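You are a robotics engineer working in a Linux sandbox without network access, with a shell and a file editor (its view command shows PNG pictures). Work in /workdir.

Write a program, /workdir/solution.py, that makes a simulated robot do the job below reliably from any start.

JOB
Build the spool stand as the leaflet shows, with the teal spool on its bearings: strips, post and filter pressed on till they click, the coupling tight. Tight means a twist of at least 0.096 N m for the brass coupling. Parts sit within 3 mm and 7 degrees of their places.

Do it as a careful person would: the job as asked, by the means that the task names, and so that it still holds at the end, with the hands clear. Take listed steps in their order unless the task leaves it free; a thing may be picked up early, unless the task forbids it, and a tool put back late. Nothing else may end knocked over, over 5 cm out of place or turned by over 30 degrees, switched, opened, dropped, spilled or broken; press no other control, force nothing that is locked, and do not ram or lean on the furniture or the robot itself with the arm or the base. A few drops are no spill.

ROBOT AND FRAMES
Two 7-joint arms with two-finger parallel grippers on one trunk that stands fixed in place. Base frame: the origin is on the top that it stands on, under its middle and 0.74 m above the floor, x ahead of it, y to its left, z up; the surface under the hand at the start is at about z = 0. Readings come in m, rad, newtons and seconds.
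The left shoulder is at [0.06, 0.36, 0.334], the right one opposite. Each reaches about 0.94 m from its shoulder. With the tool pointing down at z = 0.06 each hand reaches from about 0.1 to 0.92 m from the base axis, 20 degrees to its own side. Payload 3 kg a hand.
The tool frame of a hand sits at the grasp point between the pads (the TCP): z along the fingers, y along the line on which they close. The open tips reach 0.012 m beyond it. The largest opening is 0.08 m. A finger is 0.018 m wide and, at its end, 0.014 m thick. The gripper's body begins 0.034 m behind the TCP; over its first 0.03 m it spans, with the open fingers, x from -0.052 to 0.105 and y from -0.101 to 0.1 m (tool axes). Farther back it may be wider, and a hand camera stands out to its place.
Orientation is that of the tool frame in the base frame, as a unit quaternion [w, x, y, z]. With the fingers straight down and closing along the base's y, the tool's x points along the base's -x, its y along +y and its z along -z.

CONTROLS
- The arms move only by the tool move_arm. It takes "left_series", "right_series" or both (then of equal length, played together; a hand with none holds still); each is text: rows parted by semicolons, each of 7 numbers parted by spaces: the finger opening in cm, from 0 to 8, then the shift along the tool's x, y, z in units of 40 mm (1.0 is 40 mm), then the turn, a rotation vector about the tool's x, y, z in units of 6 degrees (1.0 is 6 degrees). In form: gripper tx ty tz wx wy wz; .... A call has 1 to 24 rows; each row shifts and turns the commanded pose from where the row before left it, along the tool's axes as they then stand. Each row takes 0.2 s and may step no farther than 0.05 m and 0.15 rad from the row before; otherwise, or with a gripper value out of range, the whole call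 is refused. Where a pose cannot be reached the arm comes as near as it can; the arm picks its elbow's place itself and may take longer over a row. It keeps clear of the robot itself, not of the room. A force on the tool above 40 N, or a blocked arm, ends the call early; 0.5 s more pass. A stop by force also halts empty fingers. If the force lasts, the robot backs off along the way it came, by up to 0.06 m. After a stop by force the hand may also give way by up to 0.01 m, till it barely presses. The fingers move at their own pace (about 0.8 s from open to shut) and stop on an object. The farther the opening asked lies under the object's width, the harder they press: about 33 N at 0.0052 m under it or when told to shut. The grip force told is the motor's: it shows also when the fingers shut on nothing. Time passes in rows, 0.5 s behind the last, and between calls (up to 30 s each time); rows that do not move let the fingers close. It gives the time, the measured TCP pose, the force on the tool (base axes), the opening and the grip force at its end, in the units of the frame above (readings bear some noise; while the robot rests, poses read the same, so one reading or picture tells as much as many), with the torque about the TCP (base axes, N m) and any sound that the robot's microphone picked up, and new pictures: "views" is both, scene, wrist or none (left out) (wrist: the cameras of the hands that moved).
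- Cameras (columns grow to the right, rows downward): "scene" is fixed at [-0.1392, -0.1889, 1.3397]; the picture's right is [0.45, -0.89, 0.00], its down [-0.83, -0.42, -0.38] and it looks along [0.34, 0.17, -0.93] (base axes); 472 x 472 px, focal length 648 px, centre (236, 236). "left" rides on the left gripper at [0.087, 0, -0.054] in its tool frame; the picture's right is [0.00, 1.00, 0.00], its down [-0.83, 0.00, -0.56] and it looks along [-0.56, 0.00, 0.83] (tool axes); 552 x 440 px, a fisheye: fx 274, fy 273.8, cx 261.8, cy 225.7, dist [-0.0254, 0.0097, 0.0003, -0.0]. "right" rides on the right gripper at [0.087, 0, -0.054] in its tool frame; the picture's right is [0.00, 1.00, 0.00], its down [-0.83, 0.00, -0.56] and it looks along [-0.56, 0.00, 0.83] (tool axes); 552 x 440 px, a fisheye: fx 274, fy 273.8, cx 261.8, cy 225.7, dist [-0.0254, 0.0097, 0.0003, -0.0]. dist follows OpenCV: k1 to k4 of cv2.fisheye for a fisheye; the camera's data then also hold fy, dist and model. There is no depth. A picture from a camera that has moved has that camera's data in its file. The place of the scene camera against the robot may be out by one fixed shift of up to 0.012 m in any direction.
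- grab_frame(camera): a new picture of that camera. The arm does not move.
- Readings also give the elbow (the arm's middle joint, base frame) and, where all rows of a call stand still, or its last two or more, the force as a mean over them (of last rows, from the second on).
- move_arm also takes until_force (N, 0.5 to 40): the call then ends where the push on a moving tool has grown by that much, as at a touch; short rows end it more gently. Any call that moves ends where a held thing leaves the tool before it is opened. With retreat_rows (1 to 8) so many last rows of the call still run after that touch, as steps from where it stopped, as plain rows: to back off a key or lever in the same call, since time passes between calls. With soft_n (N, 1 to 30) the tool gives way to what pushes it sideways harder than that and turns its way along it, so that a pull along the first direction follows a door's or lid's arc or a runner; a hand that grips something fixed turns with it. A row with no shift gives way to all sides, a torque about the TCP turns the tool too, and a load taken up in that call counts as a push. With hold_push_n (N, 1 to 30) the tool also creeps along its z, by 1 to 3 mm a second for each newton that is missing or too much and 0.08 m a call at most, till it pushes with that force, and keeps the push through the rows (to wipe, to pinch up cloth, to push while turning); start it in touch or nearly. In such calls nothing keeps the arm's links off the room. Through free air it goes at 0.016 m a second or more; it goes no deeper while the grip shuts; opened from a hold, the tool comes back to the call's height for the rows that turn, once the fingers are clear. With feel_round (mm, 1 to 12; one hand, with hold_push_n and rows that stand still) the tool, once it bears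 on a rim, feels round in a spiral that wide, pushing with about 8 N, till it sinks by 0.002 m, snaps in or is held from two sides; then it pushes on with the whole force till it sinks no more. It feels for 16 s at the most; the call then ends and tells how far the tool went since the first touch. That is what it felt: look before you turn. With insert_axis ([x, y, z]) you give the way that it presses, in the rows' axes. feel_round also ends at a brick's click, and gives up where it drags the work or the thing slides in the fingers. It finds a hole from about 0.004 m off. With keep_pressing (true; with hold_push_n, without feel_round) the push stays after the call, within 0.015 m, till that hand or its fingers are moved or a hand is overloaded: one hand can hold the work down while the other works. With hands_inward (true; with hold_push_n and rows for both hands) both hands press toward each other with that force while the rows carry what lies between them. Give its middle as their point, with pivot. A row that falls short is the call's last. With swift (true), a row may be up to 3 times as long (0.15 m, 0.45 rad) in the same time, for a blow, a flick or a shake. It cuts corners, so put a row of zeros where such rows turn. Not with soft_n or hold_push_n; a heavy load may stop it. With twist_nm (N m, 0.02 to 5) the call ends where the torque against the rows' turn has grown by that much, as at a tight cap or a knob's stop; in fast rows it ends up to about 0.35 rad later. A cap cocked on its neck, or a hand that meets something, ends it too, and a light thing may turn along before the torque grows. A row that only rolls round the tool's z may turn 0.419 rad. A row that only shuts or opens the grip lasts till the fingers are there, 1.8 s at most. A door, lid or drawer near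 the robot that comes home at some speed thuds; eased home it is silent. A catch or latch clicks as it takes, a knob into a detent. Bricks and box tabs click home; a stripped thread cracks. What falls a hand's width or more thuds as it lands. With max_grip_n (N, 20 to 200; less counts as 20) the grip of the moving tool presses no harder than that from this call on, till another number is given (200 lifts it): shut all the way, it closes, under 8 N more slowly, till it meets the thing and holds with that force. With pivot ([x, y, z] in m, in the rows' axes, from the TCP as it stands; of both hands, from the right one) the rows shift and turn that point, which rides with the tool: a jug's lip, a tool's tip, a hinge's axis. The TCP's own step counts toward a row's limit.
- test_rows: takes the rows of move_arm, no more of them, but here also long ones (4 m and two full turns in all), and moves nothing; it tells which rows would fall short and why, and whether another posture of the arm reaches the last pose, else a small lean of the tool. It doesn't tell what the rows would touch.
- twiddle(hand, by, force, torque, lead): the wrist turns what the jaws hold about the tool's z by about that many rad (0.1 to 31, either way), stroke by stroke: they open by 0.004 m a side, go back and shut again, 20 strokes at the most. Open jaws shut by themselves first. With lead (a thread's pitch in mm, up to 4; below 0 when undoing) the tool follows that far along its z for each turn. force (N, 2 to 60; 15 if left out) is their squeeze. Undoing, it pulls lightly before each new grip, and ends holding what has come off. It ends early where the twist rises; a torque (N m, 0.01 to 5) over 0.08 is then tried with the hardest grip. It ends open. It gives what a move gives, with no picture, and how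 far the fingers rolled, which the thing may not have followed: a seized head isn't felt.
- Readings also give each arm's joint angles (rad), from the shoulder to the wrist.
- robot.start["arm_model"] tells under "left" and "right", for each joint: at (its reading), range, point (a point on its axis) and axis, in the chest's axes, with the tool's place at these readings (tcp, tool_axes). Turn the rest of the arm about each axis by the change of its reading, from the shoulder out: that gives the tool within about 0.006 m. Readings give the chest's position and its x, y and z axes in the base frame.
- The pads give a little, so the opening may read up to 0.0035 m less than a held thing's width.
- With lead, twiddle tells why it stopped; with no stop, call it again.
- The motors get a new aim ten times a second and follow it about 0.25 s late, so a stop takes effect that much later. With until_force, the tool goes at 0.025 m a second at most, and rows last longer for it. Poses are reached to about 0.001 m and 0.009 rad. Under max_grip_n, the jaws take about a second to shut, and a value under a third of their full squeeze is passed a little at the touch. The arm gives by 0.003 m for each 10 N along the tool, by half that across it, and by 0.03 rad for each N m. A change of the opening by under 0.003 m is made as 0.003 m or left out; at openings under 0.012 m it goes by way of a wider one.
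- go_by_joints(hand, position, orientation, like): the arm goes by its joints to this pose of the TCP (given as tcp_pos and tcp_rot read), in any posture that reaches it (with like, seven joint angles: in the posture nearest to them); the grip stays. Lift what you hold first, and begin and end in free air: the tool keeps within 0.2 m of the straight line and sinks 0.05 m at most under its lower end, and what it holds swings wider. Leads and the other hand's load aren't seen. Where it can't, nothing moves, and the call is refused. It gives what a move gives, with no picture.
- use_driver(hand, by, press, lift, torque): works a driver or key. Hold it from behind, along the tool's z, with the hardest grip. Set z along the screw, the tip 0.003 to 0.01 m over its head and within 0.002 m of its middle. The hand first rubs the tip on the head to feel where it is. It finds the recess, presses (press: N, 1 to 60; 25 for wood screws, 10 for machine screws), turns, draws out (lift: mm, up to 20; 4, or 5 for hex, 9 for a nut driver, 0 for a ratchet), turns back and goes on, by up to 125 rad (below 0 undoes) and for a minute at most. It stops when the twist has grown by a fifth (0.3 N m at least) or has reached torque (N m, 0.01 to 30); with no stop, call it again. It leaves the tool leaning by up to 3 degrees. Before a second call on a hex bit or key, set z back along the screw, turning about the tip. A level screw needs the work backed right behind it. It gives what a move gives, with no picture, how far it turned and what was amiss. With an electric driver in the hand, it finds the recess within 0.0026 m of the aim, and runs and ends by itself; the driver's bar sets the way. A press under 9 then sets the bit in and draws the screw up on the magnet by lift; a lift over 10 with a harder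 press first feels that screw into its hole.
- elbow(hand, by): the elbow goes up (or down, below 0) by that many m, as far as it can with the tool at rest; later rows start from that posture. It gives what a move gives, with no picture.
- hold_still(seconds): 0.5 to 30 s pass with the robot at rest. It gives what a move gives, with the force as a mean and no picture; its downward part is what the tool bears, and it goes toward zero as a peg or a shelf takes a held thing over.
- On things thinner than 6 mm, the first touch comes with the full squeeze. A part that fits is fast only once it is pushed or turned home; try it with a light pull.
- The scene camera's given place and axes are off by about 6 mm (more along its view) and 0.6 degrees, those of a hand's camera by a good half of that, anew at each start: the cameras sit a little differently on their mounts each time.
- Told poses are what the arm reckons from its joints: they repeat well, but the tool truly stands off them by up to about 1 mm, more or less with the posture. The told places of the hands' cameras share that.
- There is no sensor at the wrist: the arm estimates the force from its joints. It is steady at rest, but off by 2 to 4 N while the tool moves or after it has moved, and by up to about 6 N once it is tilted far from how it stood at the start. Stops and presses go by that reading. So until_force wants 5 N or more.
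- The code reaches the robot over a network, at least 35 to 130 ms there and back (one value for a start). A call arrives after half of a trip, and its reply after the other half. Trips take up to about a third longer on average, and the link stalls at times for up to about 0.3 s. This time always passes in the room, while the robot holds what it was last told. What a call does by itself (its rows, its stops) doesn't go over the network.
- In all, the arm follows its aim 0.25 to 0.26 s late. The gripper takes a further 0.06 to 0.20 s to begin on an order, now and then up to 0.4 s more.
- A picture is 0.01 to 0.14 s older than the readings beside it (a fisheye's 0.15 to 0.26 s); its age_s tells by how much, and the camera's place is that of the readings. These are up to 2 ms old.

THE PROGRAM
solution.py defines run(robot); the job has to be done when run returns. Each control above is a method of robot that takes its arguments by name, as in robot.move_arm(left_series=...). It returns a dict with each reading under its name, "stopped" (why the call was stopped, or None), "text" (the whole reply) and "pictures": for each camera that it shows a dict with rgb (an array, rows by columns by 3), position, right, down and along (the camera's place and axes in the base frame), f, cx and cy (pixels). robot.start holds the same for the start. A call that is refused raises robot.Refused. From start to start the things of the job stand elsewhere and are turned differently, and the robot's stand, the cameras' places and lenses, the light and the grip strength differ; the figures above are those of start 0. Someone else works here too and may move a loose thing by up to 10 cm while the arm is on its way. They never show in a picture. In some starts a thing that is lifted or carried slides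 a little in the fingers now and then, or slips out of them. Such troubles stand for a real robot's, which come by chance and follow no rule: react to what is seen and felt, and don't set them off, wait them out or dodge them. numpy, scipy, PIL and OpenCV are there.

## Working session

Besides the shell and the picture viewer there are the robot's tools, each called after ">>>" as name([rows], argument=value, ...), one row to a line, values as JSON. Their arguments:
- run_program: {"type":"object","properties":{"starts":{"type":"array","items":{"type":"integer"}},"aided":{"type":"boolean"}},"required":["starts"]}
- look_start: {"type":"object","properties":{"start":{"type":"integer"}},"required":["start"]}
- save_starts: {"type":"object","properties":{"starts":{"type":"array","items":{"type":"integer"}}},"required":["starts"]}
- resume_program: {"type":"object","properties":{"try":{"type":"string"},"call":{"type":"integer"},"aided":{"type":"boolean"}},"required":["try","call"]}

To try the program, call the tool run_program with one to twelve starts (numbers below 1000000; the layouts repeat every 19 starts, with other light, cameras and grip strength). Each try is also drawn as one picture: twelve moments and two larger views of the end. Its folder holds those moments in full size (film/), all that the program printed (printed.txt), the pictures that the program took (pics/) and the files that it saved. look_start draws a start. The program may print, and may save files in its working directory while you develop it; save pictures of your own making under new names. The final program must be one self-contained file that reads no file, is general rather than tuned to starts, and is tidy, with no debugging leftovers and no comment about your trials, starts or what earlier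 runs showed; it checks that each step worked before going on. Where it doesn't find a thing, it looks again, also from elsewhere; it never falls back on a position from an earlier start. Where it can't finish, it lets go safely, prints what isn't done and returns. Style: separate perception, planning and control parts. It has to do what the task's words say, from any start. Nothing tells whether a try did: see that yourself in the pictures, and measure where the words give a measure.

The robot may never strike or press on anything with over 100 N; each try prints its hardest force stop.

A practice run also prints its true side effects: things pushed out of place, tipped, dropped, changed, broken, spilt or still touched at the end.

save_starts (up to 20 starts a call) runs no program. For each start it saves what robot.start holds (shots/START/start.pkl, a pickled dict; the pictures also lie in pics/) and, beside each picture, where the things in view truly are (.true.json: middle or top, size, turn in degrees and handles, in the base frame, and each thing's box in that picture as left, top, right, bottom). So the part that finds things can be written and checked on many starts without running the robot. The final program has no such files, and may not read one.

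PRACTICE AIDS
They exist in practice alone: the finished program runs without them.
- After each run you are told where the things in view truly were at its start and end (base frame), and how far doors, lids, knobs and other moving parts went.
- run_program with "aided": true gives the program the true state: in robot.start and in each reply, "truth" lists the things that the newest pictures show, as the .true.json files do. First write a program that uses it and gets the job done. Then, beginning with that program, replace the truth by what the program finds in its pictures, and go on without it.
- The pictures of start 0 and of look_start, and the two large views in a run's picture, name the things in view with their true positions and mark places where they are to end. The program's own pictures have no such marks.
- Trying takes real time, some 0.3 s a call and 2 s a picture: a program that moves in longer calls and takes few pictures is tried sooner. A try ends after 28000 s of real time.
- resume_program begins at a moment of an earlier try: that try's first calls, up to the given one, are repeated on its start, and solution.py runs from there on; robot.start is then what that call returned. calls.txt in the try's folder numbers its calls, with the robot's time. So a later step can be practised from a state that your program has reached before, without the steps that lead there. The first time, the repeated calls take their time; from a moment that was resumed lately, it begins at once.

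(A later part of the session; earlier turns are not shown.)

```bash
cd /workdir; cat dev/src/60_arm.py dev/src/65_crew.py dev/src/68_survey.py
```

```text
# ======================================================================================
# Control: moving one arm
# ======================================================================================

class Link:
    """The line to the robot; keeps its latest readings and counts the clicks that it has heard."""

    def __init__(self, robot):
        self.robot = robot
        self.readings = dict(robot.start)
        self.clicks = 0

    def call(self, name, **arguments):
        try:
            reply = getattr(self.robot, name)(**arguments)
        except self.robot.Refused as refusal:
            raise Trouble(f"{name} was refused: {refusal}") from None
        self.readings.update(reply)
        self.clicks += bool(re.search(r"heard:.*(snap|click)", reply.get("text", "")))
        return reply


class Arm:
    """One arm: its readings, its grip and its straight and joint moves."""

    def __init__(self, link, side):
        self.link, self.side = link, side
        self.kinematics = Kinematics(side, link.readings)
        self.aim = self.pose            # the commanded pose, as far as it can be told
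        self.grip = self.opening        # the opening last commanded
        self.way_out = []               # the poses by which the hand gets out of close quarters

    def reading(self, name):
        return np.array(self.link.readings[f"{self.side}_{name}"])

    @property
    def pose(self):
        return pose_of(Rotation.from_quat(np.roll(self.reading("tcp_rot"), -1)).as_matrix(), self.reading("tcp_pos"))

    @property
    def joints(self):
        return self.reading("joint angles")

    @property
    def opening(self):
        return float(self.reading("gripper_width"))

    def check_grip(self):
        if self.grip == 0 and self.opening < 3 * MM:
            raise Trouble(f"the {self.side} hand is shut and empty")

    def play(self, poses, grips=None, **options):
        """Sends the poses as rows; gives the last reply."""
        rows, before = [], self.aim
        for pose, grip in zip(poses, grips or [self.grip] * len(poses)):
            step = inverse(before) @ pose
            numbers = [np.clip(grip * 100, 0, 8), *step[:3, 3] / 0.04, *rotvec(step) / (6 * DEG)]
            rows.append(" ".join(f"{n:.5f}" for n in numbers))
            before, self.grip = pose, grip
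        for first in range(0, len(rows), 24):
            reply = self.link.call("move_arm", **{f"{self.side}_series": "; ".join(rows[first:first + 24])}, **options)
            if reply["stopped"]:
                break
        distance, angle = apart(self.pose, before)
        gave_way = reply["stopped"] or distance > 12 * MM or angle > 4 * DEG
        self.aim = blend(before, self.pose, 1 if gave_way else 0.4)
        self.check_grip()
        return reply

    def line(self, *goals, step=0.025, **options):
        """Moves straight through the goals, by this step for each row."""
        poses = [p for a, b in zip((self.aim, *goals), goals) for p in between(a, b, step, min(0.12, step * 12))]
        return self.play(poses, **options)

    def reach(self, *goals, **options):
        """A straight move that has to arrive."""
        reply = self.line(*goals, **options)
        distance, angle = apart(self.pose, goals[-1])
        if reply["stopped"] or distance > 5 * MM or angle > 3 * DEG:
            raise Trouble(f"the {self.side} arm ended {distance / MM:.0f} mm short: {reply['stopped']}")

    def creep(self, goal, run):
        """Comes to the goal along the run (a shift in the base frame) in short moves, each of which sharpens the aim."""
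        for share in np.linspace(1, 0, 5):
            self.reach(shift(*-share * np.asarray(run)) @ goal, step=0.006)

    def advance(self, vector, step=0.002, **options):
        """Shifts the hand by a vector in the base frame."""
        return self.line(shift(*vector) @ self.aim, step=step, **options)

    def set_grip(self, opening, force=200):
        """Opens or shuts the fingers and waits for them."""
        return self.play([self.aim] * 2, [opening] * 2, max_grip_n=force)

    def leave(self):
        """Gets out of close quarters, slowly at first."""
        way, self.way_out = self.way_out, []
        if way:
            self.line(between(self.aim, way[0], 0.02, 1)[0], step=0.005)
            self.line(*way)

    def twiddle(self, angle, torque, pitch):
        """Turns what is between the fingers along its thread and opens them; tells whether it met the torque."""
        reply = self.link.call("twiddle", hand=self.side, by=angle, force=20, torque=torque, lead=pitch / MM)
        self.aim, self.grip = self.pose, self.opening
        return bool(reply["stopped"])

    def swing(self, path):
        """Goes by the joints through these postures, in short legs; a leg that is refused is done in rows."""
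        before = self.joints
        for posture in path:
            legs = int(np.ceil(np.abs((posture - before) / [0.7, 0.6, 0.9, 0.7, 1.2, 1.0, 1.8]).max()))
            for start, joints in itertools.pairwise(np.linspace(before, posture, legs + 1)):
                goal = self.kinematics.tool(joints)
                quaternion = np.roll(Rotation.from_matrix(goal[:3, :3]).as_quat(), 1)
                try:
                    reply = self.link.call("go_by_joints", hand=self.side, position=goal[:3, 3].tolist(),
                                           orientation=quaternion.tolist(), like=joints.tolist())
                except Trouble:
                    self.reach(*self.kinematics.frames(np.linspace(start, joints, 7)[1:])[:, 7])
                    continue
                self.aim = self.pose if reply["stopped"] else goal
                self.check_grip()
                if reply["stopped"]:
                    raise Trouble(f"the {self.side} arm was stopped on its way: {reply['stopped']}")
            before = posture


# ======================================================================================
# Control: both arms in the cell
# ======================================================================================

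CRUISING = 0.19         # the height at which the hands cross the table

# Spreads of a part between the pads: just gripped, measured, and after it has slid.
GRIPPED = (2, 0.4, 2, 1.5, 4, 1.5)
HELD = (0.5, 0.2, 0.5, 1, 1.5, 1)
SLIPPED = (6, 0.4, 6, 2, 15, 2)


class Crew:
    """Both arms and their cameras, with what is known of the cell."""

    def __init__(self, robot):
        self.link = Link(robot)
        self.arms = {side: Arm(self.link, side) for side in SIDES}
        self.kinematics = {side: arm.kinematics for side, arm in self.arms.items()}
        self.homes = {side: arm.joints for side, arm in self.arms.items()}
        self.rng = np.random.default_rng(0)
        self.waiting_postures = {side: waiting_postures(self.kinematics[side], self.rng) for side in SIDES}
        self.troubles = 0       # how often the task at hand has failed
        self.forget()

    def forget(self):
        self.lenses = {side: Guess(LENS, (5, 0.6)) for side in SIDES}
        self.cell = Cell({side: arm.pose for side, arm in self.arms.items()})

    def note_troubles(self, troubles):
        """The more often a task has failed, the more readily it is tried in other ways."""
        self.troubles = troubles
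        for kinematics in self.kinematics.values():
            kinematics.whim, kinematics.taste = 0.7 * troubles, self.rng.normal(size=7)

    def tools(self, trusted=None):
        """Where the hands are told to be; a fit leaves the trusted one there and takes all else from it."""
        return {side: Guess(arm.pose, (0, 0) if side == trusted else (1.2, 0.15) if trusted else (0.4, 0.08))
                for side, arm in self.arms.items()}

    def look(self, *sides, trusted=None):
        """New views from these hands, taken once the arms have come to rest."""
        self.link.call("hold_still", seconds=0.5)
        tools, openings = self.tools(trusted), {side: arm.opening for side, arm in self.arms.items()}
        return [View(self.link.call("grab_frame", camera=side)["pictures"][side], side, self.lenses[side], tools, openings)
                for side in sides]

    def clearance(self, side, opening=None):
        """The clearance of an arm as if the other were not there."""
        part = self.cell.held_by(side)
        load = part.shape.boxes.moved(part.place.pose) if part else Boxes()
        return Clearance(self.kinematics[side], opening or self.arms[side].opening, self.cell.obstacles(), load)

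    def clearance_now(self, side, postures=None):
        """The clearance of an arm with the other where it stands, or else in these postures."""
        other = OTHER[side]
        return self.clearance(side).beside(self.clearance(other), self.arms[other].joints if postures is None else postures)

    def rise(self, side):
        """Lifts a hand that is low straight up, as far as that is free."""
        arm = self.arms[side]
        if arm.pose[2, 3] < CRUISING - 0.03:
            posture = plan_run(self.clearance_now(side), arm.joints, (0, 0, CRUISING - arm.pose[2, 3]))[-1]
            lift = arm.kinematics.tool(posture)[2, 3] - arm.pose[2, 3]
            if lift > 0.01:
                arm.line(shift(z=lift) @ arm.aim, step=0.035)

    def make_way(self, side, postures, wanted=0.05):
        """Takes this arm away from where the other one is going to be in these postures; tells whether it is away."""
        arm = self.arms[side]
        later = self.clearance_now(side, postures)
        crossed = (arm.pose[1, 3] - self.kinematics[OTHER[side]].frames(postures)[:, 7, 1, 3]) * arm.kinematics.shoulder[1] < 0
        if later.from_other_arm(arm.joints)[0] > wanted and not crossed.any():
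            return True
        self.rise(side)
        now, options = self.clearance_now(side), self.waiting_postures[side]
        options = options[np.argsort(arm.kinematics.strain(options) + np.linalg.norm(options - arm.joints, axis=1))]
        clear = (posture for posture in options if later.from_other_arm(posture)[0] > wanted and now.of(posture).min() > 0.03)
        for posture in itertools.islice(clear, 5):
            path = plan_path(now, arm.joints, posture, self.rng, 120)
            if path:
                arm.swing(path)
                return True
        return False

    def clear_the_way(self, side, goal, then):
        """Has the other arm make way for this one to go to the goal and on; if they hem each other in, this one gives way first."""
        arm, other = self.arms[side], self.arms[OTHER[side]]
        for wanted in (0.05, 0.03, 0.012):
            path = plan_path(self.clearance(side), arm.joints, goal, self.rng)
            if not path:
                break
            if self.make_way(other.side, [*along([arm.joints, *path]), *then], wanted):
                return
            self.make_way(side, [other.joints], 0.065)
        raise NoWay(f"no way can be cleared for the {side} arm")

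    def travel(self, side, posture, then=(), make_way=True, run_in=None):
        """Brings an arm to a posture, with room to go on through the postures that follow.

        The last stretch is straight: it comes from that shift away, or else from above.
        """
        arm = self.arms[side]
        goal = arm.kinematics.tool(posture)
        run_in = (0, 0, max(CRUISING - goal[2, 3], 0)) if run_in is None else run_in
        if np.linalg.norm((goal - arm.pose)[:2, 3]) > 0.13:
            self.rise(side)
        if make_way:
            self.clear_the_way(side, plan_run(self.clearance(side), posture, run_in)[-1], [posture, *then[::-2]])
        clearance = self.clearance_now(side)
        before = plan_run(clearance, posture, run_in)[-1]
        path = plan_path(clearance, arm.joints, before, self.rng) or plan_path(clearance, arm.joints, before, self.rng, wanted=0.012)
        if not path or clearance.from_other_arm(posture)[0] < -8 * MM:
            raise NoWay(f"the {side} arm finds no free way")
        arm.swing(path)
        if apart(arm.aim, goal)[0] > 1 * MM:
            arm.reach(goal, step=0.03)

    def gather(self, *goals):
        """Brings the arms to postures near each other; a goal is (side, posture, run_in). The one nearer the trunk goes first."""
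        inner, outer = sorted(goals, key=lambda goal: self.kinematics[goal[0]].frames(goal[1])[0, 5:, 0, 3].mean())
        for first, second in ((inner, outer), (outer, inner)):
            with contextlib.suppress(NoWay):
                self.travel(first[0], first[1], run_in=first[2])
                return self.travel(second[0], second[1], make_way=False, run_in=second[2])
        raise NoWay("the arms find no free ways to each other")

    def go_and_look(self, side, target, distances, slants, penalty):
        """Takes a camera to where it has the target in sight; tells whether there is such a place."""
        postures = plan_looks(self.clearance(side), viewpoints(target, distances, slants), penalty, self.arms[side].joints)
        for posture in itertools.islice(postures, 0, 15, 3):
            with contextlib.suppress(NoWay):
                self.travel(side, posture)
                return True
        return False

    def sight(self, sides, parts, trusted):
        """Takes pictures and corrects the places of the parts by them; those that lie or are held have to be there."""
        views = self.look(*sides, trusted=trusted)
        loose = {part: SLIPPED if part.carrier else NUDGED for part in parts if not isinstance(part.carrier, Part)}
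        edges = track(views, parts, self.cell.parts, loose)
        for part in loose:
            part.doubt(*HELD if part.carrier else LYING)
            if agreement(edges, part) < 0.4:
                raise Trouble(f"the {part.name} is not where it should be")
        return views


# ======================================================================================
# Control: looking round
# ======================================================================================

def survey(crew):
    """Pictures of the whole table from above, two with each hand; after a trouble, from other places."""
    def overhead(side, y):
        x, z, tilt = (0.4, 0.32, 30 * DEG) + crew.rng.uniform(-1, 1, 3) * (0.04, 0.025, 6 * DEG) * min(crew.troubles, 1)
        crew.arms[side].reach(shift(x, y, z) @ DOWN @ turn(y=tilt), step=0.04)
        return crew.look(side)[0]

    left, right = max(0.33, crew.arms["left"].pose[1, 3]), crew.arms["right"].pose[1, 3]
    views = [overhead("right", right - 0.03), overhead("left", max(left - 0.22, right + 0.27)), overhead("left", left)]
    return views + [overhead("right", min(right + 0.18, left - 0.3))]


def look_from_round(crew, side, target, distances, rounds):
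    """Views of the target by one hand, one for each round's slants, from directions that differ."""
    views = []
    for slants in rounds:
        def penalty(tool):
            return 8 * tool[2, 3] + sum(3 * max(0, 1.6 - apart(tool, view.tools[side].pose)[1]) for view in views)

        if crew.go_and_look(side, target, distances, slants, penalty):
            views += crew.look(side)
    return views


def calibrate(crew, views):
    """Finds how each camera sits on its hand, by looking at the base from several sides; gives all views."""
    cell = crew.cell
    for side in SIDES:
        views = views + look_from_round(crew, side, cell.base.middle(), (0.15, 0.2, 0.27), ((5, 20), (35, 45), (25, 40)))
    fit(views, [cell.base], cell.parts, (20, 14, 8, 4))
    if agreement(fit(views, cell.lying("base", "frame", "strip"), cell.parts), cell.base) < 0.7:
        raise Trouble("the pictures of the base do not agree")
    for lens in crew.lenses.values():
        lens.prior, lens.spread = lens.pose, lens.spread * 1e-4
    return views


def take_stock(crew):
    """Finds the room's walls and the parts of the kit."""
    first = crew.look(*SIDES)
    views = survey(crew)
    furnish(crew.cell, views, first)
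    for name in ("frame", "strip"):
        find_loose(crew.cell, KINDS[name], views)
    views = calibrate(crew, views)
    for name in ("post", "bearing", "filter", "coupling"):
        find_loose(crew.cell, KINDS[name], views)
    if crew.cell.missing():
        review(crew)


def start_over(crew):
    for side in SIDES:
        crew.travel(side, crew.homes[side])
    crew.forget()


def look_at(crew, target):
    """Two views of a place on the table, a hand's width apart, by an empty hand if one gets there."""
    for side in sorted(SIDES, key=lambda side: (bool(crew.cell.held_by(side)), -target[1] * crew.kinematics[side].shoulder[1])):
        if crew.go_and_look(side, target, (0.22, 0.27, 0.33), (5, 20, 35), lambda tool: 4 * tool[2, 3]):
            arm, views = crew.arms[side], crew.look(side)
            runs = [plan_run(crew.clearance_now(side), arm.joints, apply(spin, (0.07, 0, 0.02)))[-1] for spin in spins(6)]
            arm.line(max(map(arm.kinematics.tool, runs), key=lambda tool: round(apart(tool, arm.aim)[0], 2) - apart(tool, shift(*target))[0] / 9))
            return views + crew.look(side)
    return []


def review(crew):
    """Looks again at the base and wherever something went amiss, and goes on over the table while a part is missing."""
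    cell = crew.cell
    grid = [np.array([x, y, 0]) for x in (0.4, 0.17, 0.62) for y in np.arange(cell.left_edge - 0.14, -0.5, -0.22)]
    places, seen = [cell.base.middle()] + cell.hints, []
    last_hint = places[-1]
    while places or grid and cell.missing():
        place = places.pop() if places else grid.pop(np.argmin([np.linalg.norm(spot - last_hint) for spot in grid]))
        if all(np.linalg.norm((place - other)[:2]) > 0.07 for other in seen):
            seen.append(place)
            revise(cell, look_at(crew, place))
    cell.hints = []
```

```bash
cd /workdir; cat dev/src/70_skills.py dev/src/80_task.py
```

```text
# ======================================================================================
# Control: picking up, handing over and moving things on the table
# ======================================================================================

def grip(arm, part, grasp):
    """Shuts the fingers on the part and checks its width."""
    arm.set_grip(0)
    if not grasp.width - 5 * MM < arm.opening < max(grasp.width + 2 * MM, grasp.opening - 6 * MM):
        raise Trouble(f"the {arm.side} hand shut to {arm.opening / MM:.1f} mm on the {part.name}")


def come_down(crew, part, pick):
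    """Brings the open fingers round the part, led by the hand's camera; gives the arm."""
    arm, grasp = crew.arms[pick.side], pick.grasp
    part.hand_to(None, part.pose() @ pick.symmetry, *LYING)
    crew.cell.hints = [part.middle()]
    arm.set_grip(grasp.opening)
    crew.travel(pick.side, pick.line.first, pick.line.postures)
    for height in (PICK_HEIGHT, 0.025):
        arm.way_out = [shift(z=PICK_HEIGHT) @ part.pose() @ grasp.pose]
        arm.reach(shift(z=height) @ part.pose() @ grasp.pose)
        crew.sight([pick.side], [part], pick.side)
        goal = part.pose() @ grasp.pose
        if pick.line.clearance.of_hand(np.array([shift(z=0.025) @ goal, goal])).min() < -2.5 * MM:
            raise Trouble(f"the {part.name} has come too near to something else")
    arm.reach(shift(z=0.025) @ goal, goal, step=0.005, until_force=10)
    return arm


def pick_up(crew, part, pick):
    arm = come_down(crew, part, pick)
    grip(arm, part, pick.grasp)
    part.grasp, part.origin = pick.grasp, (pick, part.pose())
    part.hand_to(pick.side, inverse(pick.grasp.pose), *GRIPPED)
    arm.leave()
    crew.sight([pick.side], [part], pick.side)


def lay(crew, part, pose):
    """Lays a part that is held as it was picked up on the table at that pose."""
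    arm, goal = crew.arms[part.carrier], pose @ part.grasp.pose
    line = plan_put_down(crew.cell, crew.kinematics, arm.side, part, part.grasp, pose)
    if not line:
        raise Trouble(f"there is no room to put the {part.name} down")
    crew.travel(arm.side, line.first, line.postures)
    arm.way_out = [shift(z=PICK_HEIGHT) @ goal]
    arm.reach(shift(z=0.02) @ goal)
    arm.line(goal, step=0.004, until_force=6)
    arm.set_grip(part.grasp.opening)
    part.hand_to(None, pose, *LYING)
    crew.cell.hints = [part.middle()]
    arm.leave()
    crew.sight([arm.side], [part], arm.side)


def slide(crew, part, pick, goal):
    """Moves a part over the table: gripped, or else under the pressure of the finger tips."""
    arm, grasp = come_down(crew, part, pick), pick.grasp
    if grasp.width:
        grip(arm, part, grasp)
    pressure = shift(z=0 if grasp.width else -2.5 * MM)
    goal = shift(z=part.pose()[2, 3] - goal[2, 3]) @ goal @ pick.symmetry
    arm.line(pressure @ arm.aim, pressure @ goal @ grasp.pose, step=0.006)
    part.hand_to(None, inverse(pressure) @ arm.aim @ inverse(grasp.pose), *LYING)
    arm.set_grip(grasp.opening)
    arm.way_out = [shift(z=PICK_HEIGHT) @ arm.aim]
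    arm.leave()
    crew.sight([pick.side], [part], pick.side)


def move_aside(crew, part, pick, pose):
    if pick.grasp in HANDLING[part.name].slides:
        slide(crew, part, pick, pose)
    else:
        pick_up(crew, part, pick)
        lay(crew, part, pose @ pick.symmetry)


def hand_over(crew, part, grasp):
    """Passes a part to the other hand, which takes it with that grasp."""
    giver, taker = crew.arms[part.carrier], crew.arms[OTHER[part.carrier]]
    clearances = {giver.side: crew.clearance(giver.side), taker.side: crew.clearance(taker.side, grasp.opening)}
    plan = plan_handover(clearances, giver.side, inverse(part.place.pose), grasp, crew.rng)
    if not plan:
        raise Trouble("there is no room for a hand-over")
    pose, giving, taking = plan
    taker.set_grip(grasp.opening)
    crew.gather((giver.side, giving, (0, 0, 0)), (taker.side, taking, -0.08 * (pose @ grasp.pose)[:3, 2]))
    taker.way_out = [taker.aim]
    for distance in (HANDOVER_RUN, 0.028):
        taker.reach(part.pose(crew.tools()) @ grasp.pose @ shift(z=-distance))
        views = crew.sight(SIDES, [part.doubt(*GRIPPED)], taker.side)
        if not room_between(part.grasp, grasp, inverse(part.place.pose), slack=1.5 * MM):
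            raise Trouble(f"the {part.name} has slid too far for the other hand")
    goal = part.pose(views[0].tools) @ grasp.pose
    taker.reach(goal @ shift(z=-0.028), goal, step=0.005, until_force=10)
    grip(taker, part, grasp)
    opening, part.grasp = part.grasp.opening + 4 * MM, grasp
    part.hand_to(taker.side, inverse(grasp.pose), *GRIPPED)
    giver.way_out, taker.way_out = [giver.aim @ shift(z=-HANDOVER_RUN)], []
    giver.set_grip(opening)
    giver.leave()
    crew.sight(SIDES, [part], taker.side)


def put_back(crew, part):
    pick, pose = part.origin
    if part.carrier != pick.side:
        hand_over(crew, part, pick.grasp)
    lay(crew, part, pose)


def place_base(crew):
    """If both arms cannot work well at the base where it lies, slides it to where they can."""
    cell = crew.cell
    plan = plan_drag(cell, crew.kinematics)
    if plan and cell.carried():
        put_back(crew, cell.carried())
        plan = plan_drag(cell, crew.kinematics)
    if plan:
        pick, goal, in_the_way = plan
        for part in in_the_way:
            shifting = plan_shifting(cell, crew.kinematics, part, lambda pose: 0, swept(BASE, cell.base.pose(), goal))
            if not shifting:
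                raise Trouble(f"the {part.name} is in the base's way")
            move_aside(crew, part, *shifting[1:])
        slide(crew, cell.base, pick, goal)
        if apart(cell.base.pose(), goal)[0] > 12 * MM:
            raise Trouble("the base has not come to its place")
    cell.workplace = cell.base.pose()


def make_room(crew, seat):
    """No hand gets to the seat: moves aside what lies in the way, or else has the base placed anew."""
    clearing = plan_clearing(crew.cell, crew.kinematics, seat)
    if not clearing:
        crew.cell.workplace = None
        raise Trouble(f"there is no way to the {seat.name}'s place")
    move_aside(crew, *clearing)


def take(crew, seat):
    """Picks up a part for the seat; if none lies well for that, brings one to a better place."""
    cell, kinematics, parts = crew.cell, crew.kinematics, crew.cell.lying(seat.name)
    if not parts:
        raise Trouble(f"no {seat.name} is to be found")
    fittings = all_fittings(cell, kinematics, seat)
    if not fittings:
        return make_room(crew, seat)
    plans = [(cost, pick, part) for part in parts for cost, pick, _ in plan_transfers(cell, kinematics, part, fittings)]
    cost, pick, part = min(plans, key=lambda plan: plan[0], default=(np.inf, None, None))
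    for other in parts if cost > AWKWARD else ():
        def cost_at(pose):
            return min([plan[0] for plan in plan_transfers(cell, kinematics, other, fittings, pose)], default=np.inf)

        shifting = plan_shifting(cell, kinematics, other, cost_at)
        if shifting and shifting[0] + 1 < cost:
            return move_aside(crew, other, *shifting[1:])
    if not pick:
        raise Trouble(f"no hand can get at the {seat.name}")
    pick_up(crew, part, pick)


def fetch(crew, seat):
    """Gets a part for the seat into a hand that can fit it; gives the part and the fitting."""
    cell, handling = crew.cell, HANDLING[seat.name]
    for _ in range(10):
        part = cell.carried()
        if not part:
            take(crew, seat)
            continue
        tool = inverse(part.place.pose)
        if part.grasp in handling.holds and np.all(np.less(apart(tool, part.grasp.pose), (5 * MM, 15 * DEG))):
            for fitting in plan_fittings(cell, crew.kinematics, seat, part.carrier, [part.grasp], part):
                return part, fitting
        rooms = {hold: room_between(part.grasp, hold, tool) for hold in handling.holds if part.grasp in handling.picks}
        fittings = plan_fittings(cell, crew.kinematics, seat, OTHER[part.carrier], [hold for hold in rooms if rooms[hold]])
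        if fittings:
            hand_over(crew, part, min(fittings, key=lambda way: way.cost + tightness(rooms[way.hold])).hold)
        else:
            put_back(crew, part)
    raise Trouble(f"no hand gets a good hold on the {seat.name}")


# ======================================================================================
# Control: the job as a whole
# ======================================================================================

PATIENCE = 6            # how many troubles one step may have


def do_step(crew, step):
    cell = crew.cell
    seat = seat_of(cell, step)
    if step in cell.fitted:
        part, fitting = cell.fitted[step], cheapest(all_fittings(cell, crew.kinematics, seat))
        if not fitting:
            raise Trouble(f"there is no way to the {seat.name}")
        crew.arms[fitting.side].set_grip(fitting.hold.opening)
    else:
        part, fitting = fetch(crew, seat)
    job = Job(crew, part, seat, fitting)
    job.bring()
    FITTERS[seat.name](job)
    cell.done.add(step)


def back_off(crew):
    """Forgets what has slipped out of a hand, opens the hands that carry nothing, and gets both out of close quarters."""
    for arm in crew.arms.values():
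        part = crew.cell.held_by(arm.side)
        if part and arm.opening < part.grasp.width / 2:
            crew.cell.lose(part, arm.pose[:3, 3])
        if arm.grip == 0 and not crew.cell.held_by(arm.side):
            arm.set_grip(arm.opening + 8 * MM)
    for arm in crew.arms.values():
        arm.leave()


def recover(crew):
    back_off(crew)
    review(crew)


def persist(crew, task, recovery=recover):
    """Does a task; after a trouble, recovers and starts it anew."""
    for troubles in range(PATIENCE):
        crew.note_troubles(troubles)
        try:
            if troubles:
                recovery(crew)
            return task(crew)
        except Trouble as trouble:
            print(f"Trouble: {trouble}.")
    raise Trouble("there have been too many troubles")


def do_next_step(crew):
    cell = crew.cell
    if cell.workplace is None or np.dot(apart(cell.workplace, cell.base.pose()), (1, 0.1)) > 0.025:
        place_base(crew)
    do_step(crew, next(step for step in STEPS if step not in cell.done))


def run(robot):
    crew = Crew(robot)
    try:
        persist(crew, take_stock, start_over)
        while len(crew.cell.done) < len(STEPS):
            persist(crew, do_next_step)
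    except Trouble as trouble:
        print(f"Giving up: {trouble}. Not done:", ", ".join(step[0] for step in STEPS if step not in crew.cell.done))
    for side in SIDES:
        crew.rise(side)
```

```bash
cd /workdir; cat dev/src/75_fitting.py dev/src/45_grasps.py
```

```text
# ======================================================================================
# Control: fitting the parts
# ======================================================================================

THREAD_PITCH = 1.25 * MM
THREAD_LENGTH = 4.6 * MM        # how far above its seat the coupling rests before it is turned
SEATING_TORQUE, TIGHTENING_TORQUE = 0.12, 0.16      # N m; the job asks for 0.096 at least
FREE_FRAME = (1, 0.5, 0.7, 0.5, 2, 0.7)             # the spread of a frame in its slot
PRESSED_WIDTH = 27.8 * MM       # a frame with its strip pressed home is thinner than this


class Job:
    """The fitting of one part by one hand, with the other watching or helping. Offsets from the seat are in mm."""

    def __init__(self, crew, part, seat, fitting):
        self.crew, self.cell, self.part, self.seat, self.fitting = crew, crew.cell, part, seat, fitting
        self.arm, self.helper = crew.arms[fitting.side], crew.arms[OTHER[fitting.side]]
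        self.cameras, self.grasp = [fitting.side], fitting.hold.pose
        self.clicks = crew.link.clicks

    @property
    def clicked(self):
        return self.crew.link.clicks > self.clicks

    def tool(self, x=0.0, y=0.0, z=0.0):
        """The tool's pose with the part at that offset."""
        return self.seat.at(np.array([x, y, z]) * MM) @ self.fitting.spin @ self.grasp

    def left_to_go(self):
        """How far the part still is from its seat, along the way in, in mm."""
        return (self.arm.pose - self.tool())[:3, 3] @ self.seat.carrier.pose()[:3, 2] / MM

    def bring(self):
        """Takes the hand to the start of its way to the seat, and the other hand to where it is to help or to watch."""
        line, helping, planned = self.fitting.line, self.fitting.helping, self.seat.at()
        own = (self.arm.side, line.first, None)
        if helping:
            self.helper.set_grip(self.fitting.pinch[1].opening)
        for posture in self.standby_postures() if helping else itertools.islice(self.watching_postures(), 0, 6, 3):
            with contextlib.suppress(NoWay):
                self.crew.gather(own, (self.helper.side, posture, (0, 0, 0) if helping else None))
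                self.cameras = SIDES
                break
        if self.cameras != SIDES:
            self.crew.travel(self.arm.side, line.first, line.postures)
        self.sight()
        if apart(planned, self.seat.at())[0] > 12 * MM:
            raise Trouble("the base has been moved")

    def sight(self):
        """Corrects the places of the base, the frames and the held part; gives the views."""
        frames = [part for part in self.cell.rails() if part.name == "frame"]
        held = [self.part] * (self.part.carrier in SIDES)
        views = self.crew.sight(self.cameras, [self.cell.base, *frames, *held], self.arm.side)
        self.grasp = inverse(self.part.place.pose) if held else self.grasp
        return views

    def standby_postures(self):
        """If there is one, a posture near the start of the helping hand's way that leaves room for the part to come down."""
        crew, line, helping = self.crew, self.fitting.line, self.fitting.helping
        descent = plan_run(crew.clearance(self.arm.side), line.first, (0, 0, 0.06))[::-1] + list(line.postures[::3])
        back = -self.helper.kinematics.tool(helping.first)[:3, 2]
        ways = [unit(back * (1, 1, rise) + apply(spin, (0.5, 0, 0))) * 0.11 for rise in (0.3, 1) for spin in spins(5)]
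        options = [plan_run(crew.clearance(self.helper.side), helping.first, way)[-1] for way in ways]
        rooms = crew.clearance_now(self.helper.side, descent).from_other_arm(np.array(options))
        return [options[np.argmax(rooms)]] if rooms.max() > 0 else []

    def bring_helper(self):
        """Takes the other hand on to the start of its way to the frame that it is to pinch."""
        first = self.fitting.helping.first
        start = self.helper.kinematics.tool(first)
        self.crew.travel(self.helper.side, first, make_way=False, run_in=-0.04 * start[:3, 2])
        self.helper.way_out, self.cameras = [start], SIDES

    def watching_postures(self):
        """Postures in which the other hand sees the seat from another side, the best first."""
        target, tool = apply(self.seat.at(), self.part.shape.middle), self.tool()
        own = unit((tool @ LENS)[:3, 3] - target)
        blinds = sum((part.boxes() for part in self.cell.standing()), (PALM + WRIST).moved(tool))
        corners = apply(self.seat.at(), self.part.shape.points[::max(1, len(self.part.shape.points) // 12)])

        def penalty(view):
            eye = (view @ LENS)[:3, 3]
            return 3 * abs(unit(eye - target) @ own) + 12 * np.linalg.norm(eye - target) + 5 * blinds.hide(eye, corners).mean()

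        clearance = self.crew.clearance_now(self.helper.side, [self.fitting.line.first, *self.fitting.line.postures[::-3]])
        return plan_looks(clearance, viewpoints(target, (0.15, 0.19, 0.23, 0.28), (45, 55, 65)), penalty, self.helper.joints)

    def pinch(self, frame_pose, views):
        """The other hand takes the frame at that pose gently; the views tell how the hands stand to each other."""
        _, pinch = self.fitting.pinch
        goal = self.helper.pose @ inverse(views[0].tools[self.helper.side].pose) @ frame_pose @ pinch.pose
        self.helper.way_out = [goal @ shift(z=-PINCH_RUN)]
        self.helper.reach(goal @ shift(z=-0.03))
        self.helper.reach(goal, step=0.004, until_force=8)
        self.helper.set_grip(0, 20)

    def set_on(self, clear, short):
        """Lowers the part from a height at which it is clear; it has to come that near to its seat before it meets anything."""
        for _ in range(4):
            self.arm.way_out = [self.tool(*self.seat.way[0] / MM)]
            self.arm.reach(self.tool(z=clear + 10), step=0.012)
            self.sight()
            self.arm.creep(self.tool(z=clear), (0, 0, -0.008))
            self.arm.line(self.tool(z=-4), step=0.002, until_force=6)
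            if self.left_to_go() < short:
                return self.settle()
        raise Trouble(f"the {self.part.name} does not go into its place")

    def settle(self):
        """From now on the part counts as sitting on its seat, and the hand leaves it upwards."""
        self.cell.seat(self.part, self.seat, UPRIGHT if self.part.name == "strip" else self.fitting.spin)
        self.arm.way_out = [shift(z=0.055) @ self.arm.aim]

    def grip_again(self):
        """Takes hold of a part that is on its seat already."""
        self.arm.way_out = [self.tool(*self.seat.way[0] / MM)]
        self.arm.reach(self.tool(z=25))
        self.arm.reach(self.tool(), step=0.004, until_force=8)
        grip(self.arm, self.part, self.fitting.hold)

    def release(self):
        self.arm.set_grip(self.fitting.hold.opening)
        self.arm.leave()

    def verify(self, distance=2.5, angle=5):
        """Looks whether the part sits within so many mm and degrees of its seat."""
        views, seated = [view.steadied() for view in self.sight()], self.part.place
        self.part.place = Guess(seated.prior, (2, 3))
        edges = fit(views, [self.part], self.cell.parts)
        off, self.part.place = self.part.place.offset(), seated
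        if in_sight(edges, self.part) and (agreement(edges, self.part) < 0.35 or np.linalg.norm(off[:3]) > distance * MM
                                           or np.linalg.norm(off[3:]) > angle * DEG):
            raise Trouble(f"the {self.part.name} does not sit right")


def fit_loosely(job):
    """A frame goes into its slot, and the spool onto its bearings, by its own weight."""
    job.set_on(15, 3)
    job.release()
    job.verify()


def fit_bearing(job):
    """Slides a bearing onto its pin. Had it met the pin's end, it would push the base along."""
    arm = job.arm
    for _ in range(4):
        arm.reach(job.tool(0, 30, 19), step=0.012)
        job.sight()
        outward, arm.way_out = job.seat.carrier.pose()[:3, 2], [job.tool(0, 0, 22), job.tool(0, 50, 22)]
        arm.reach(job.tool(z=22), step=0.01)
        job.sight()
        pin = job.seat.at()[:3, 3]
        arm.creep(job.tool(z=15.8), -0.006 * outward)
        arm.advance(-0.0065 * outward, step=0.001)
        job.sight()
        if (pin - job.seat.at()[:3, 3]) @ outward < 2.5 * MM:
            arm.advance(-(job.left_to_go() + 1) * MM * outward)
            job.settle()
            job.release()
            return job.verify()
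        arm.advance(0.012 * outward)
    raise Trouble("the bearing does not go onto its pin")


def fit_strip(job):
    """One hand holds the strip slanted before the pins, the other presses its far end on; then the first presses its own."""
    arm, helper, frame = job.arm, job.helper, job.seat.carrier
    upright = seat_of(job.cell, ("frame", job.seat.step[1]))
    arm.reach(job.tool(0, 20, 14), step=0.012)
    job.sight()
    arm.way_out = [job.tool(0, 0, 14), job.tool(0, 55, 14)]
    arm.reach(job.tool(z=12), step=0.012)
    job.bring_helper()
    for _ in range(3):
        for _ in range(3):
            for rail in job.cell.of_kind("frame"):
                rail.doubt(*FREE_FRAME)
            views = job.sight()
        pressed = upright.at() @ righted(inverse(upright.pose) @ frame.place.pose)
        held = pressed @ shift(z=(RIB_TOP + 6.5) * MM) @ job.fitting.spin @ job.grasp
        arm.creep(held, -0.004 * pressed[:3, 2])
        job.pinch(pressed @ shift(z=0.004), views)
        if helper.opening < PRESSED_WIDTH + 1 * MM:
            break
        helper.set_grip(PINCH_OPENING)
        arm.advance(0.008 * pressed[:3, 2])
        helper.reach(*helper.way_out)
    else:
        raise Trouble("the strip does not go onto its pin")
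    job.settle()
    arm.set_grip(0.013)
    arm.reach(shift(z=0.012) @ arm.aim, step=0.004)
    press_near_end(job, upright)


def righted(leaning):
    """Where a frame that leans so against its seat will be once it is pressed upright."""
    tip = apply(leaning, (0, 0, PIN_TOP * MM))
    return shift(tip[0], tip[1] + 0.016 * (rotvec(leaning)[0] - 0.3 * DEG))


def press_near_end(job, upright):
    """While the other hand pinches one end of a strip, levels its other end with the frame and presses that on."""
    arm, helper = job.arm, job.helper

    def over(height, out):
        return upright.at() @ over_strip(job.fitting.hold, height, out)

    for _ in range(3):
        job.sight()
        arm.reach(over(27, 15))
        arm.line(over(12, 15), step=0.002, until_force=6)
        arm.reach(over(22, 15), step=0.005)
        arm.set_grip(PINCH_OPENING)
        arm.reach(over(22, 17))
        arm.reach(over(-3, 17), step=0.004, until_force=8)
        arm.set_grip(0)
        if arm.opening < PRESSED_WIDTH:
            break
        arm.set_grip(PINCH_OPENING)
        arm.reach(over(27, 17), step=0.005)
        arm.set_grip(0.013)
    else:
        raise Trouble("the strip does not go onto its second pin")
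    helper.set_grip(0)
    if not job.clicked:
        raise Trouble("the strip has not clicked")
    for hand in (helper, arm):
        hand.set_grip(0.036)
    arm.way_out = [over(45, 17)]
    for hand in (helper, arm):
        hand.leave()
    job.verify()


def fit_by_pressing(job):
    """The post goes into its socket, and the filter onto the coupling, with a click."""
    if job.part.carrier in SIDES:
        job.set_on(12, 4.5)
    else:
        job.grip_again()
    for force in (30, 38):
        if not job.clicked:
            job.arm.line(job.tool(z=-14), step=0.002, until_force=force)
    if not job.clicked:
        raise Trouble(f"the {job.part.name} has not clicked")
    job.release()
    job.verify()


def fit_coupling(job):
    """Screws the coupling onto the post's stud, flat by flat, while the other hand keeps the stand from turning."""
    arm, helper, (frame, _) = job.arm, job.helper, job.fitting.pinch
    job.bring_helper()
    job.pinch(frame.pose() @ shift(z=-1.5 * MM), job.sight())
    if job.part.carrier in SIDES:
        job.set_on(11, 6.5)
    else:
        job.grip_again()
    arm.set_grip(job.fitting.hold.opening)
    job.grasp = job.fitting.hold.pose
    for stroke in range(36):
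        arm.reach(job.tool(z=max(THREAD_LENGTH - stroke * STROKE / (2 * np.pi) * THREAD_PITCH, 0) / MM))
        if arm.twiddle(STROKE, SEATING_TORQUE, THREAD_PITCH):
            break
    else:
        raise Trouble("the coupling does not come tight")
    arm.twiddle(0.3, TIGHTENING_TORQUE, THREAD_PITCH)
    arm.way_out = [shift(z=0.045) @ arm.aim]
    arm.leave()
    helper.set_grip(0.036)
    helper.leave()
    job.verify(1.8, 180)


FITTERS = {"frame": fit_loosely, "bearing": fit_bearing, "strip": fit_strip, "post": fit_by_pressing,
           "coupling": fit_coupling, "filter": fit_by_pressing, "spool": fit_loosely}


# ======================================================================================
# Planning: grasps and seats
# ======================================================================================

X, Y, Z = np.eye(3)


class Grasp:
    """Where the tool is in a part's own frame, how wide the part is there, and how far the fingers open for it."""

    def __init__(self, tip, approach, camera, width, tilt=0.0, spare=8.0):
        """tip: the deepest point of the finger tips, in mm. A tilt above zero, in degrees, raises the camera."""
        raised = 9 * MM * abs(np.sin(tilt * DEG))
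        square = from_axes(np.cross(approach, camera), approach, np.multiply(tip, MM))
        self.pose = square @ shift(z=-raised) @ turn(y=tilt * DEG) @ shift(z=-TIP)
        self.width, self.opening, self.tilt, self.camera = width * MM, min(width + spare, 80) * MM, tilt, camera

    def hand(self, opening):
        return (PALM + WRIST + finger_boxes(opening)).moved(self.pose)


def either_way(tip, approach, camera, width, skew=0, tilts=(0, 20, -20, -28, 45)):
    """The grasp with the camera on either side, at several tilts, and turned about the approach by up to skew degrees."""
    grasps = []
    for s, tilt, angle in itertools.product((1, -1), tilts, np.arange(-skew, skew + 1, 12) * DEG):
        across = (width + 20 * abs(np.sin(angle))) / np.cos(angle)
        grasps.append(Grasp(tip, approach, apply(turn(*approach * angle), s * camera), width, tilt, across - width + 8))
    return grasps


def spins(count):
    return [turn(z=2 * np.pi * k / count) for k in range(count)]


class Handling:
    """The grasps of a kind of part, and the turns that leave it the same.

    A hold is one with which it can be fitted, and a pick one from which the other hand can take it with a hold.
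    A spare grasp only serves to lift it to another place, and a slide to move it there on the table.
    """

    def __init__(self, symmetries, holds, picks=(), spares=(), slides=()):
        self.symmetries, self.holds = symmetries, holds
        self.picks, self.spares, self.slides = list(picks), list(spares), list(slides)


def room_between(pick, hold, tool=None, slack=0.0):
    """The room between the bodies of two hands on one part; none if their fingers meet. tool: where the pick truly is."""
    giver = pick.hand(pick.opening).moved(np.eye(4) if tool is None else tool @ inverse(pick.pose))
    gaps = giver.gaps(hold.hand(hold.opening))
    room = min(gaps[:-4].min(), gaps[:, :-4].min())
    return room if gaps.min() + slack > 1.5 * MM and room + slack > 6 * MM else 0


STROKE = np.pi / 3      # by how much the coupling is turned at a time
STRIP_PITCH = 6.5       # by how many degrees a strip is held up at one end while its other end goes on

HANDLING = {
    "base": Handling([UPRIGHT], [], slides=[Grasp((0, 88, 2), -Z, s * Y, 65, tilt, 14) for s in (1, -1) for tilt in (0, 12, -12)]),
    "frame": Handling([UPRIGHT], [Grasp((0, 1, 4), -Y, s * X, 8, tilt, 7) for s in (1, -1) for tilt in (0, 15, -15)],
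                      [Grasp((0, -9.5, 9.5), -Z, -Y, 28, tilt) for tilt in (-10, -20, -30)],
                      either_way((0, -9.5, 9.5), -Z, Y, 28, 24) + either_way((0, -10.75, 1.2), -Z, X, 48.5)),
    "bearing": Handling(spins(12), [Grasp((0, -10, -4.8), -Y, -Z, 22, tilt, 6) for tilt in (-20, -30)],
                        [Grasp((0, 0, -2.7), -Z, s * X, 22, tilt, 6) for s in (1, -1) for tilt in (0, -12, -24)],
                        either_way((0, 0, -2.7), -Z, X, 22, tilts=(20, 35))),
    "strip": Handling(spins(2), [Grasp((end * 42, 6.5, 4.5), -Y, s * end * X, 9, -s * (lean + STRIP_PITCH), 7)
                                 for end in (1, -1) for s in (1, -1) for lean in (0, 12, 24)],
                      [Grasp((s * x, 0, 1.2), -Z, s * X, 28, tilt) for s in (1, -1) for x in (0, 30) for tilt in (0, -15, -28)],
                      [grasp for x in (0, 30) for grasp in either_way((x, 0, 1.2), -Z, X, 28, tilts=(0, 20, 35))],
                      [Grasp((0, 0, 9), -Z, Y, 0, tilt, 50) for tilt in (0, -15, 15)]),
    "post": Handling(spins(2), [Grasp((0, 0, 52), -Z, s * X, 20, tilt) for s in (1, -1) for tilt in (0, 15)],
                     [Grasp((0, -7, 24), -Y, -Z, 26, tilt) for tilt in (0, -15, -28)],
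                     [grasp for z in (20, 48) for grasp in either_way((0, -7, z), -Y, Z, 26, 36)]),
    "coupling": Handling(spins(6), [Grasp((0, 0, 6.5), -Z, X, 18)],
                         [Grasp((0, -7, -4), -Y, -Z, 20.8, tilt) for tilt in (-10, -20)],
                         either_way((0, -7, 7), -Y, Z, 20.8, 24) + either_way((0, -7, 11.5), -Y, X, 23, 12)),
    "filter": Handling(spins(12), [Grasp((0, 0, 12), -Z, X, 22)],
                       [Grasp((0, -8, 0), -Y, -Z, 22, tilt) for tilt in (-10, -20)],
                       either_way((0, -8, 11), -Y, Z, 22, 24) + either_way((0, -8, 14), -Y, X, 28, 12)),
    "spool": Handling([UPRIGHT], [Grasp((0, 46, 0), -Y, s * X, 56, tilt, 16) for s in (1, -1) for tilt in (0, 20)]),
}


def strip_end(hold):
    """The end of the strip at which a hold is."""
    return np.sign(hold.pose[0, 3])


def pinches(end):
    """Grasps, in a frame's axes, that take frame and strip together over the pin at that end."""
    grasps = []
    for s, lean in itertools.product((1, -1), (20, 30, 42, 52)):
        grasps.append(Grasp((0, 0, 0), -Y, s * end * X, 27, -s * lean, 14))
        grasps[-1].pose = shift(end * 43 * MM, 2 * MM, 15 * MM) @ pose_of(grasps[-1].pose[:3, :3]) @ shift(z=-3 * MM)
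    return grasps


def over_strip(hold, height, out):
    """The tool, in a frame's axes, over the end of the strip that was held; height of its tips and place across in mm."""
    end = strip_end(hold)
    tilt = np.sign(hold.tilt) * max(abs(hold.tilt), 12)
    return Grasp((end * 38, height, out), -Y, hold.camera, 27, tilt).pose


class Seat:
    """Where a part belongs on its carrier, and the way there: offsets in the carrier's axes, in mm, the farthest first."""

    def __init__(self, step, carrier, pose, *way):
        self.step, self.name, self.carrier, self.pose, self.way = step, step[0], carrier, pose, np.array(way) * MM

    def at(self, offset=(0, 0, 0)):
        """The part's pose in the base frame when it stands off its place by that much."""
        return self.carrier.pose() @ shift(*offset) @ self.pose


# The leaflet's steps: the kind of part, and where there are several, the side of the base and the end of the frame.
STEPS = ([("frame", side) for side in (1, -1)] + [("bearing", side, end) for side in (1, -1) for end in (1, -1)]
         + [("strip", side) for side in (1, -1)] + [("post",), ("coupling",), ("filter",), ("spool",)])


def seat_of(cell, step):
    """The seat of a step whose carrier is in place."""
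    name, side, end = (*step, 0, 0)[:3]
    if name == "frame":
        attitude = turn(z=np.pi * (side < 0)) @ from_axes(Z, X, ((SLOT_X - PLATE / 2) * MM, 0, (BASE_TOP + SHOULDER) * MM))
        return Seat(step, cell.base, shift(y=SLOT_Y * MM) @ attitude, (0, 0, 70), (0, 0, 0))
    if name == "bearing":
        pose = shift(end * PIN_X * MM, 0, 13 * MM) @ turn(y=np.pi)
        return Seat(step, cell.fitted["frame", side], pose, (0, 50, 19), (0, 0, 19), (0, 0, 0))
    if name == "strip":
        return Seat(step, cell.fitted["frame", side], shift(z=RIB_TOP * MM), (0, 55, 14), (0, 0, 12), (0, 0, 6))
    if name == "post":
        return Seat(step, cell.base, shift(0, SOCKET_Y * MM, 3.5 * MM), (0, 0, 65), (0, 0, 0))
    if name == "coupling":
        return Seat(step, cell.fitted["post",], shift(z=POST_TOP * MM), (0, 0, 50), (0, 0, 0))
    if name == "filter":
        return Seat(step, cell.fitted["coupling",], shift(z=16 * MM), (0, 0, 45), (0, 0, 0))
    return Seat(step, cell.base, shift(0, SLOT_Y * MM, 116.4 * MM) @ from_axes(Z, X), (0, 0, 55), (0, 0, 0))


def pitched(hold):
    """The turn of a strip about its far hole that lifts the end which is held."""
    end = strip_end(hold)
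    return shift(-end * PIN_X * MM) @ turn(z=end * STRIP_PITCH * DEG) @ shift(end * PIN_X * MM)
```

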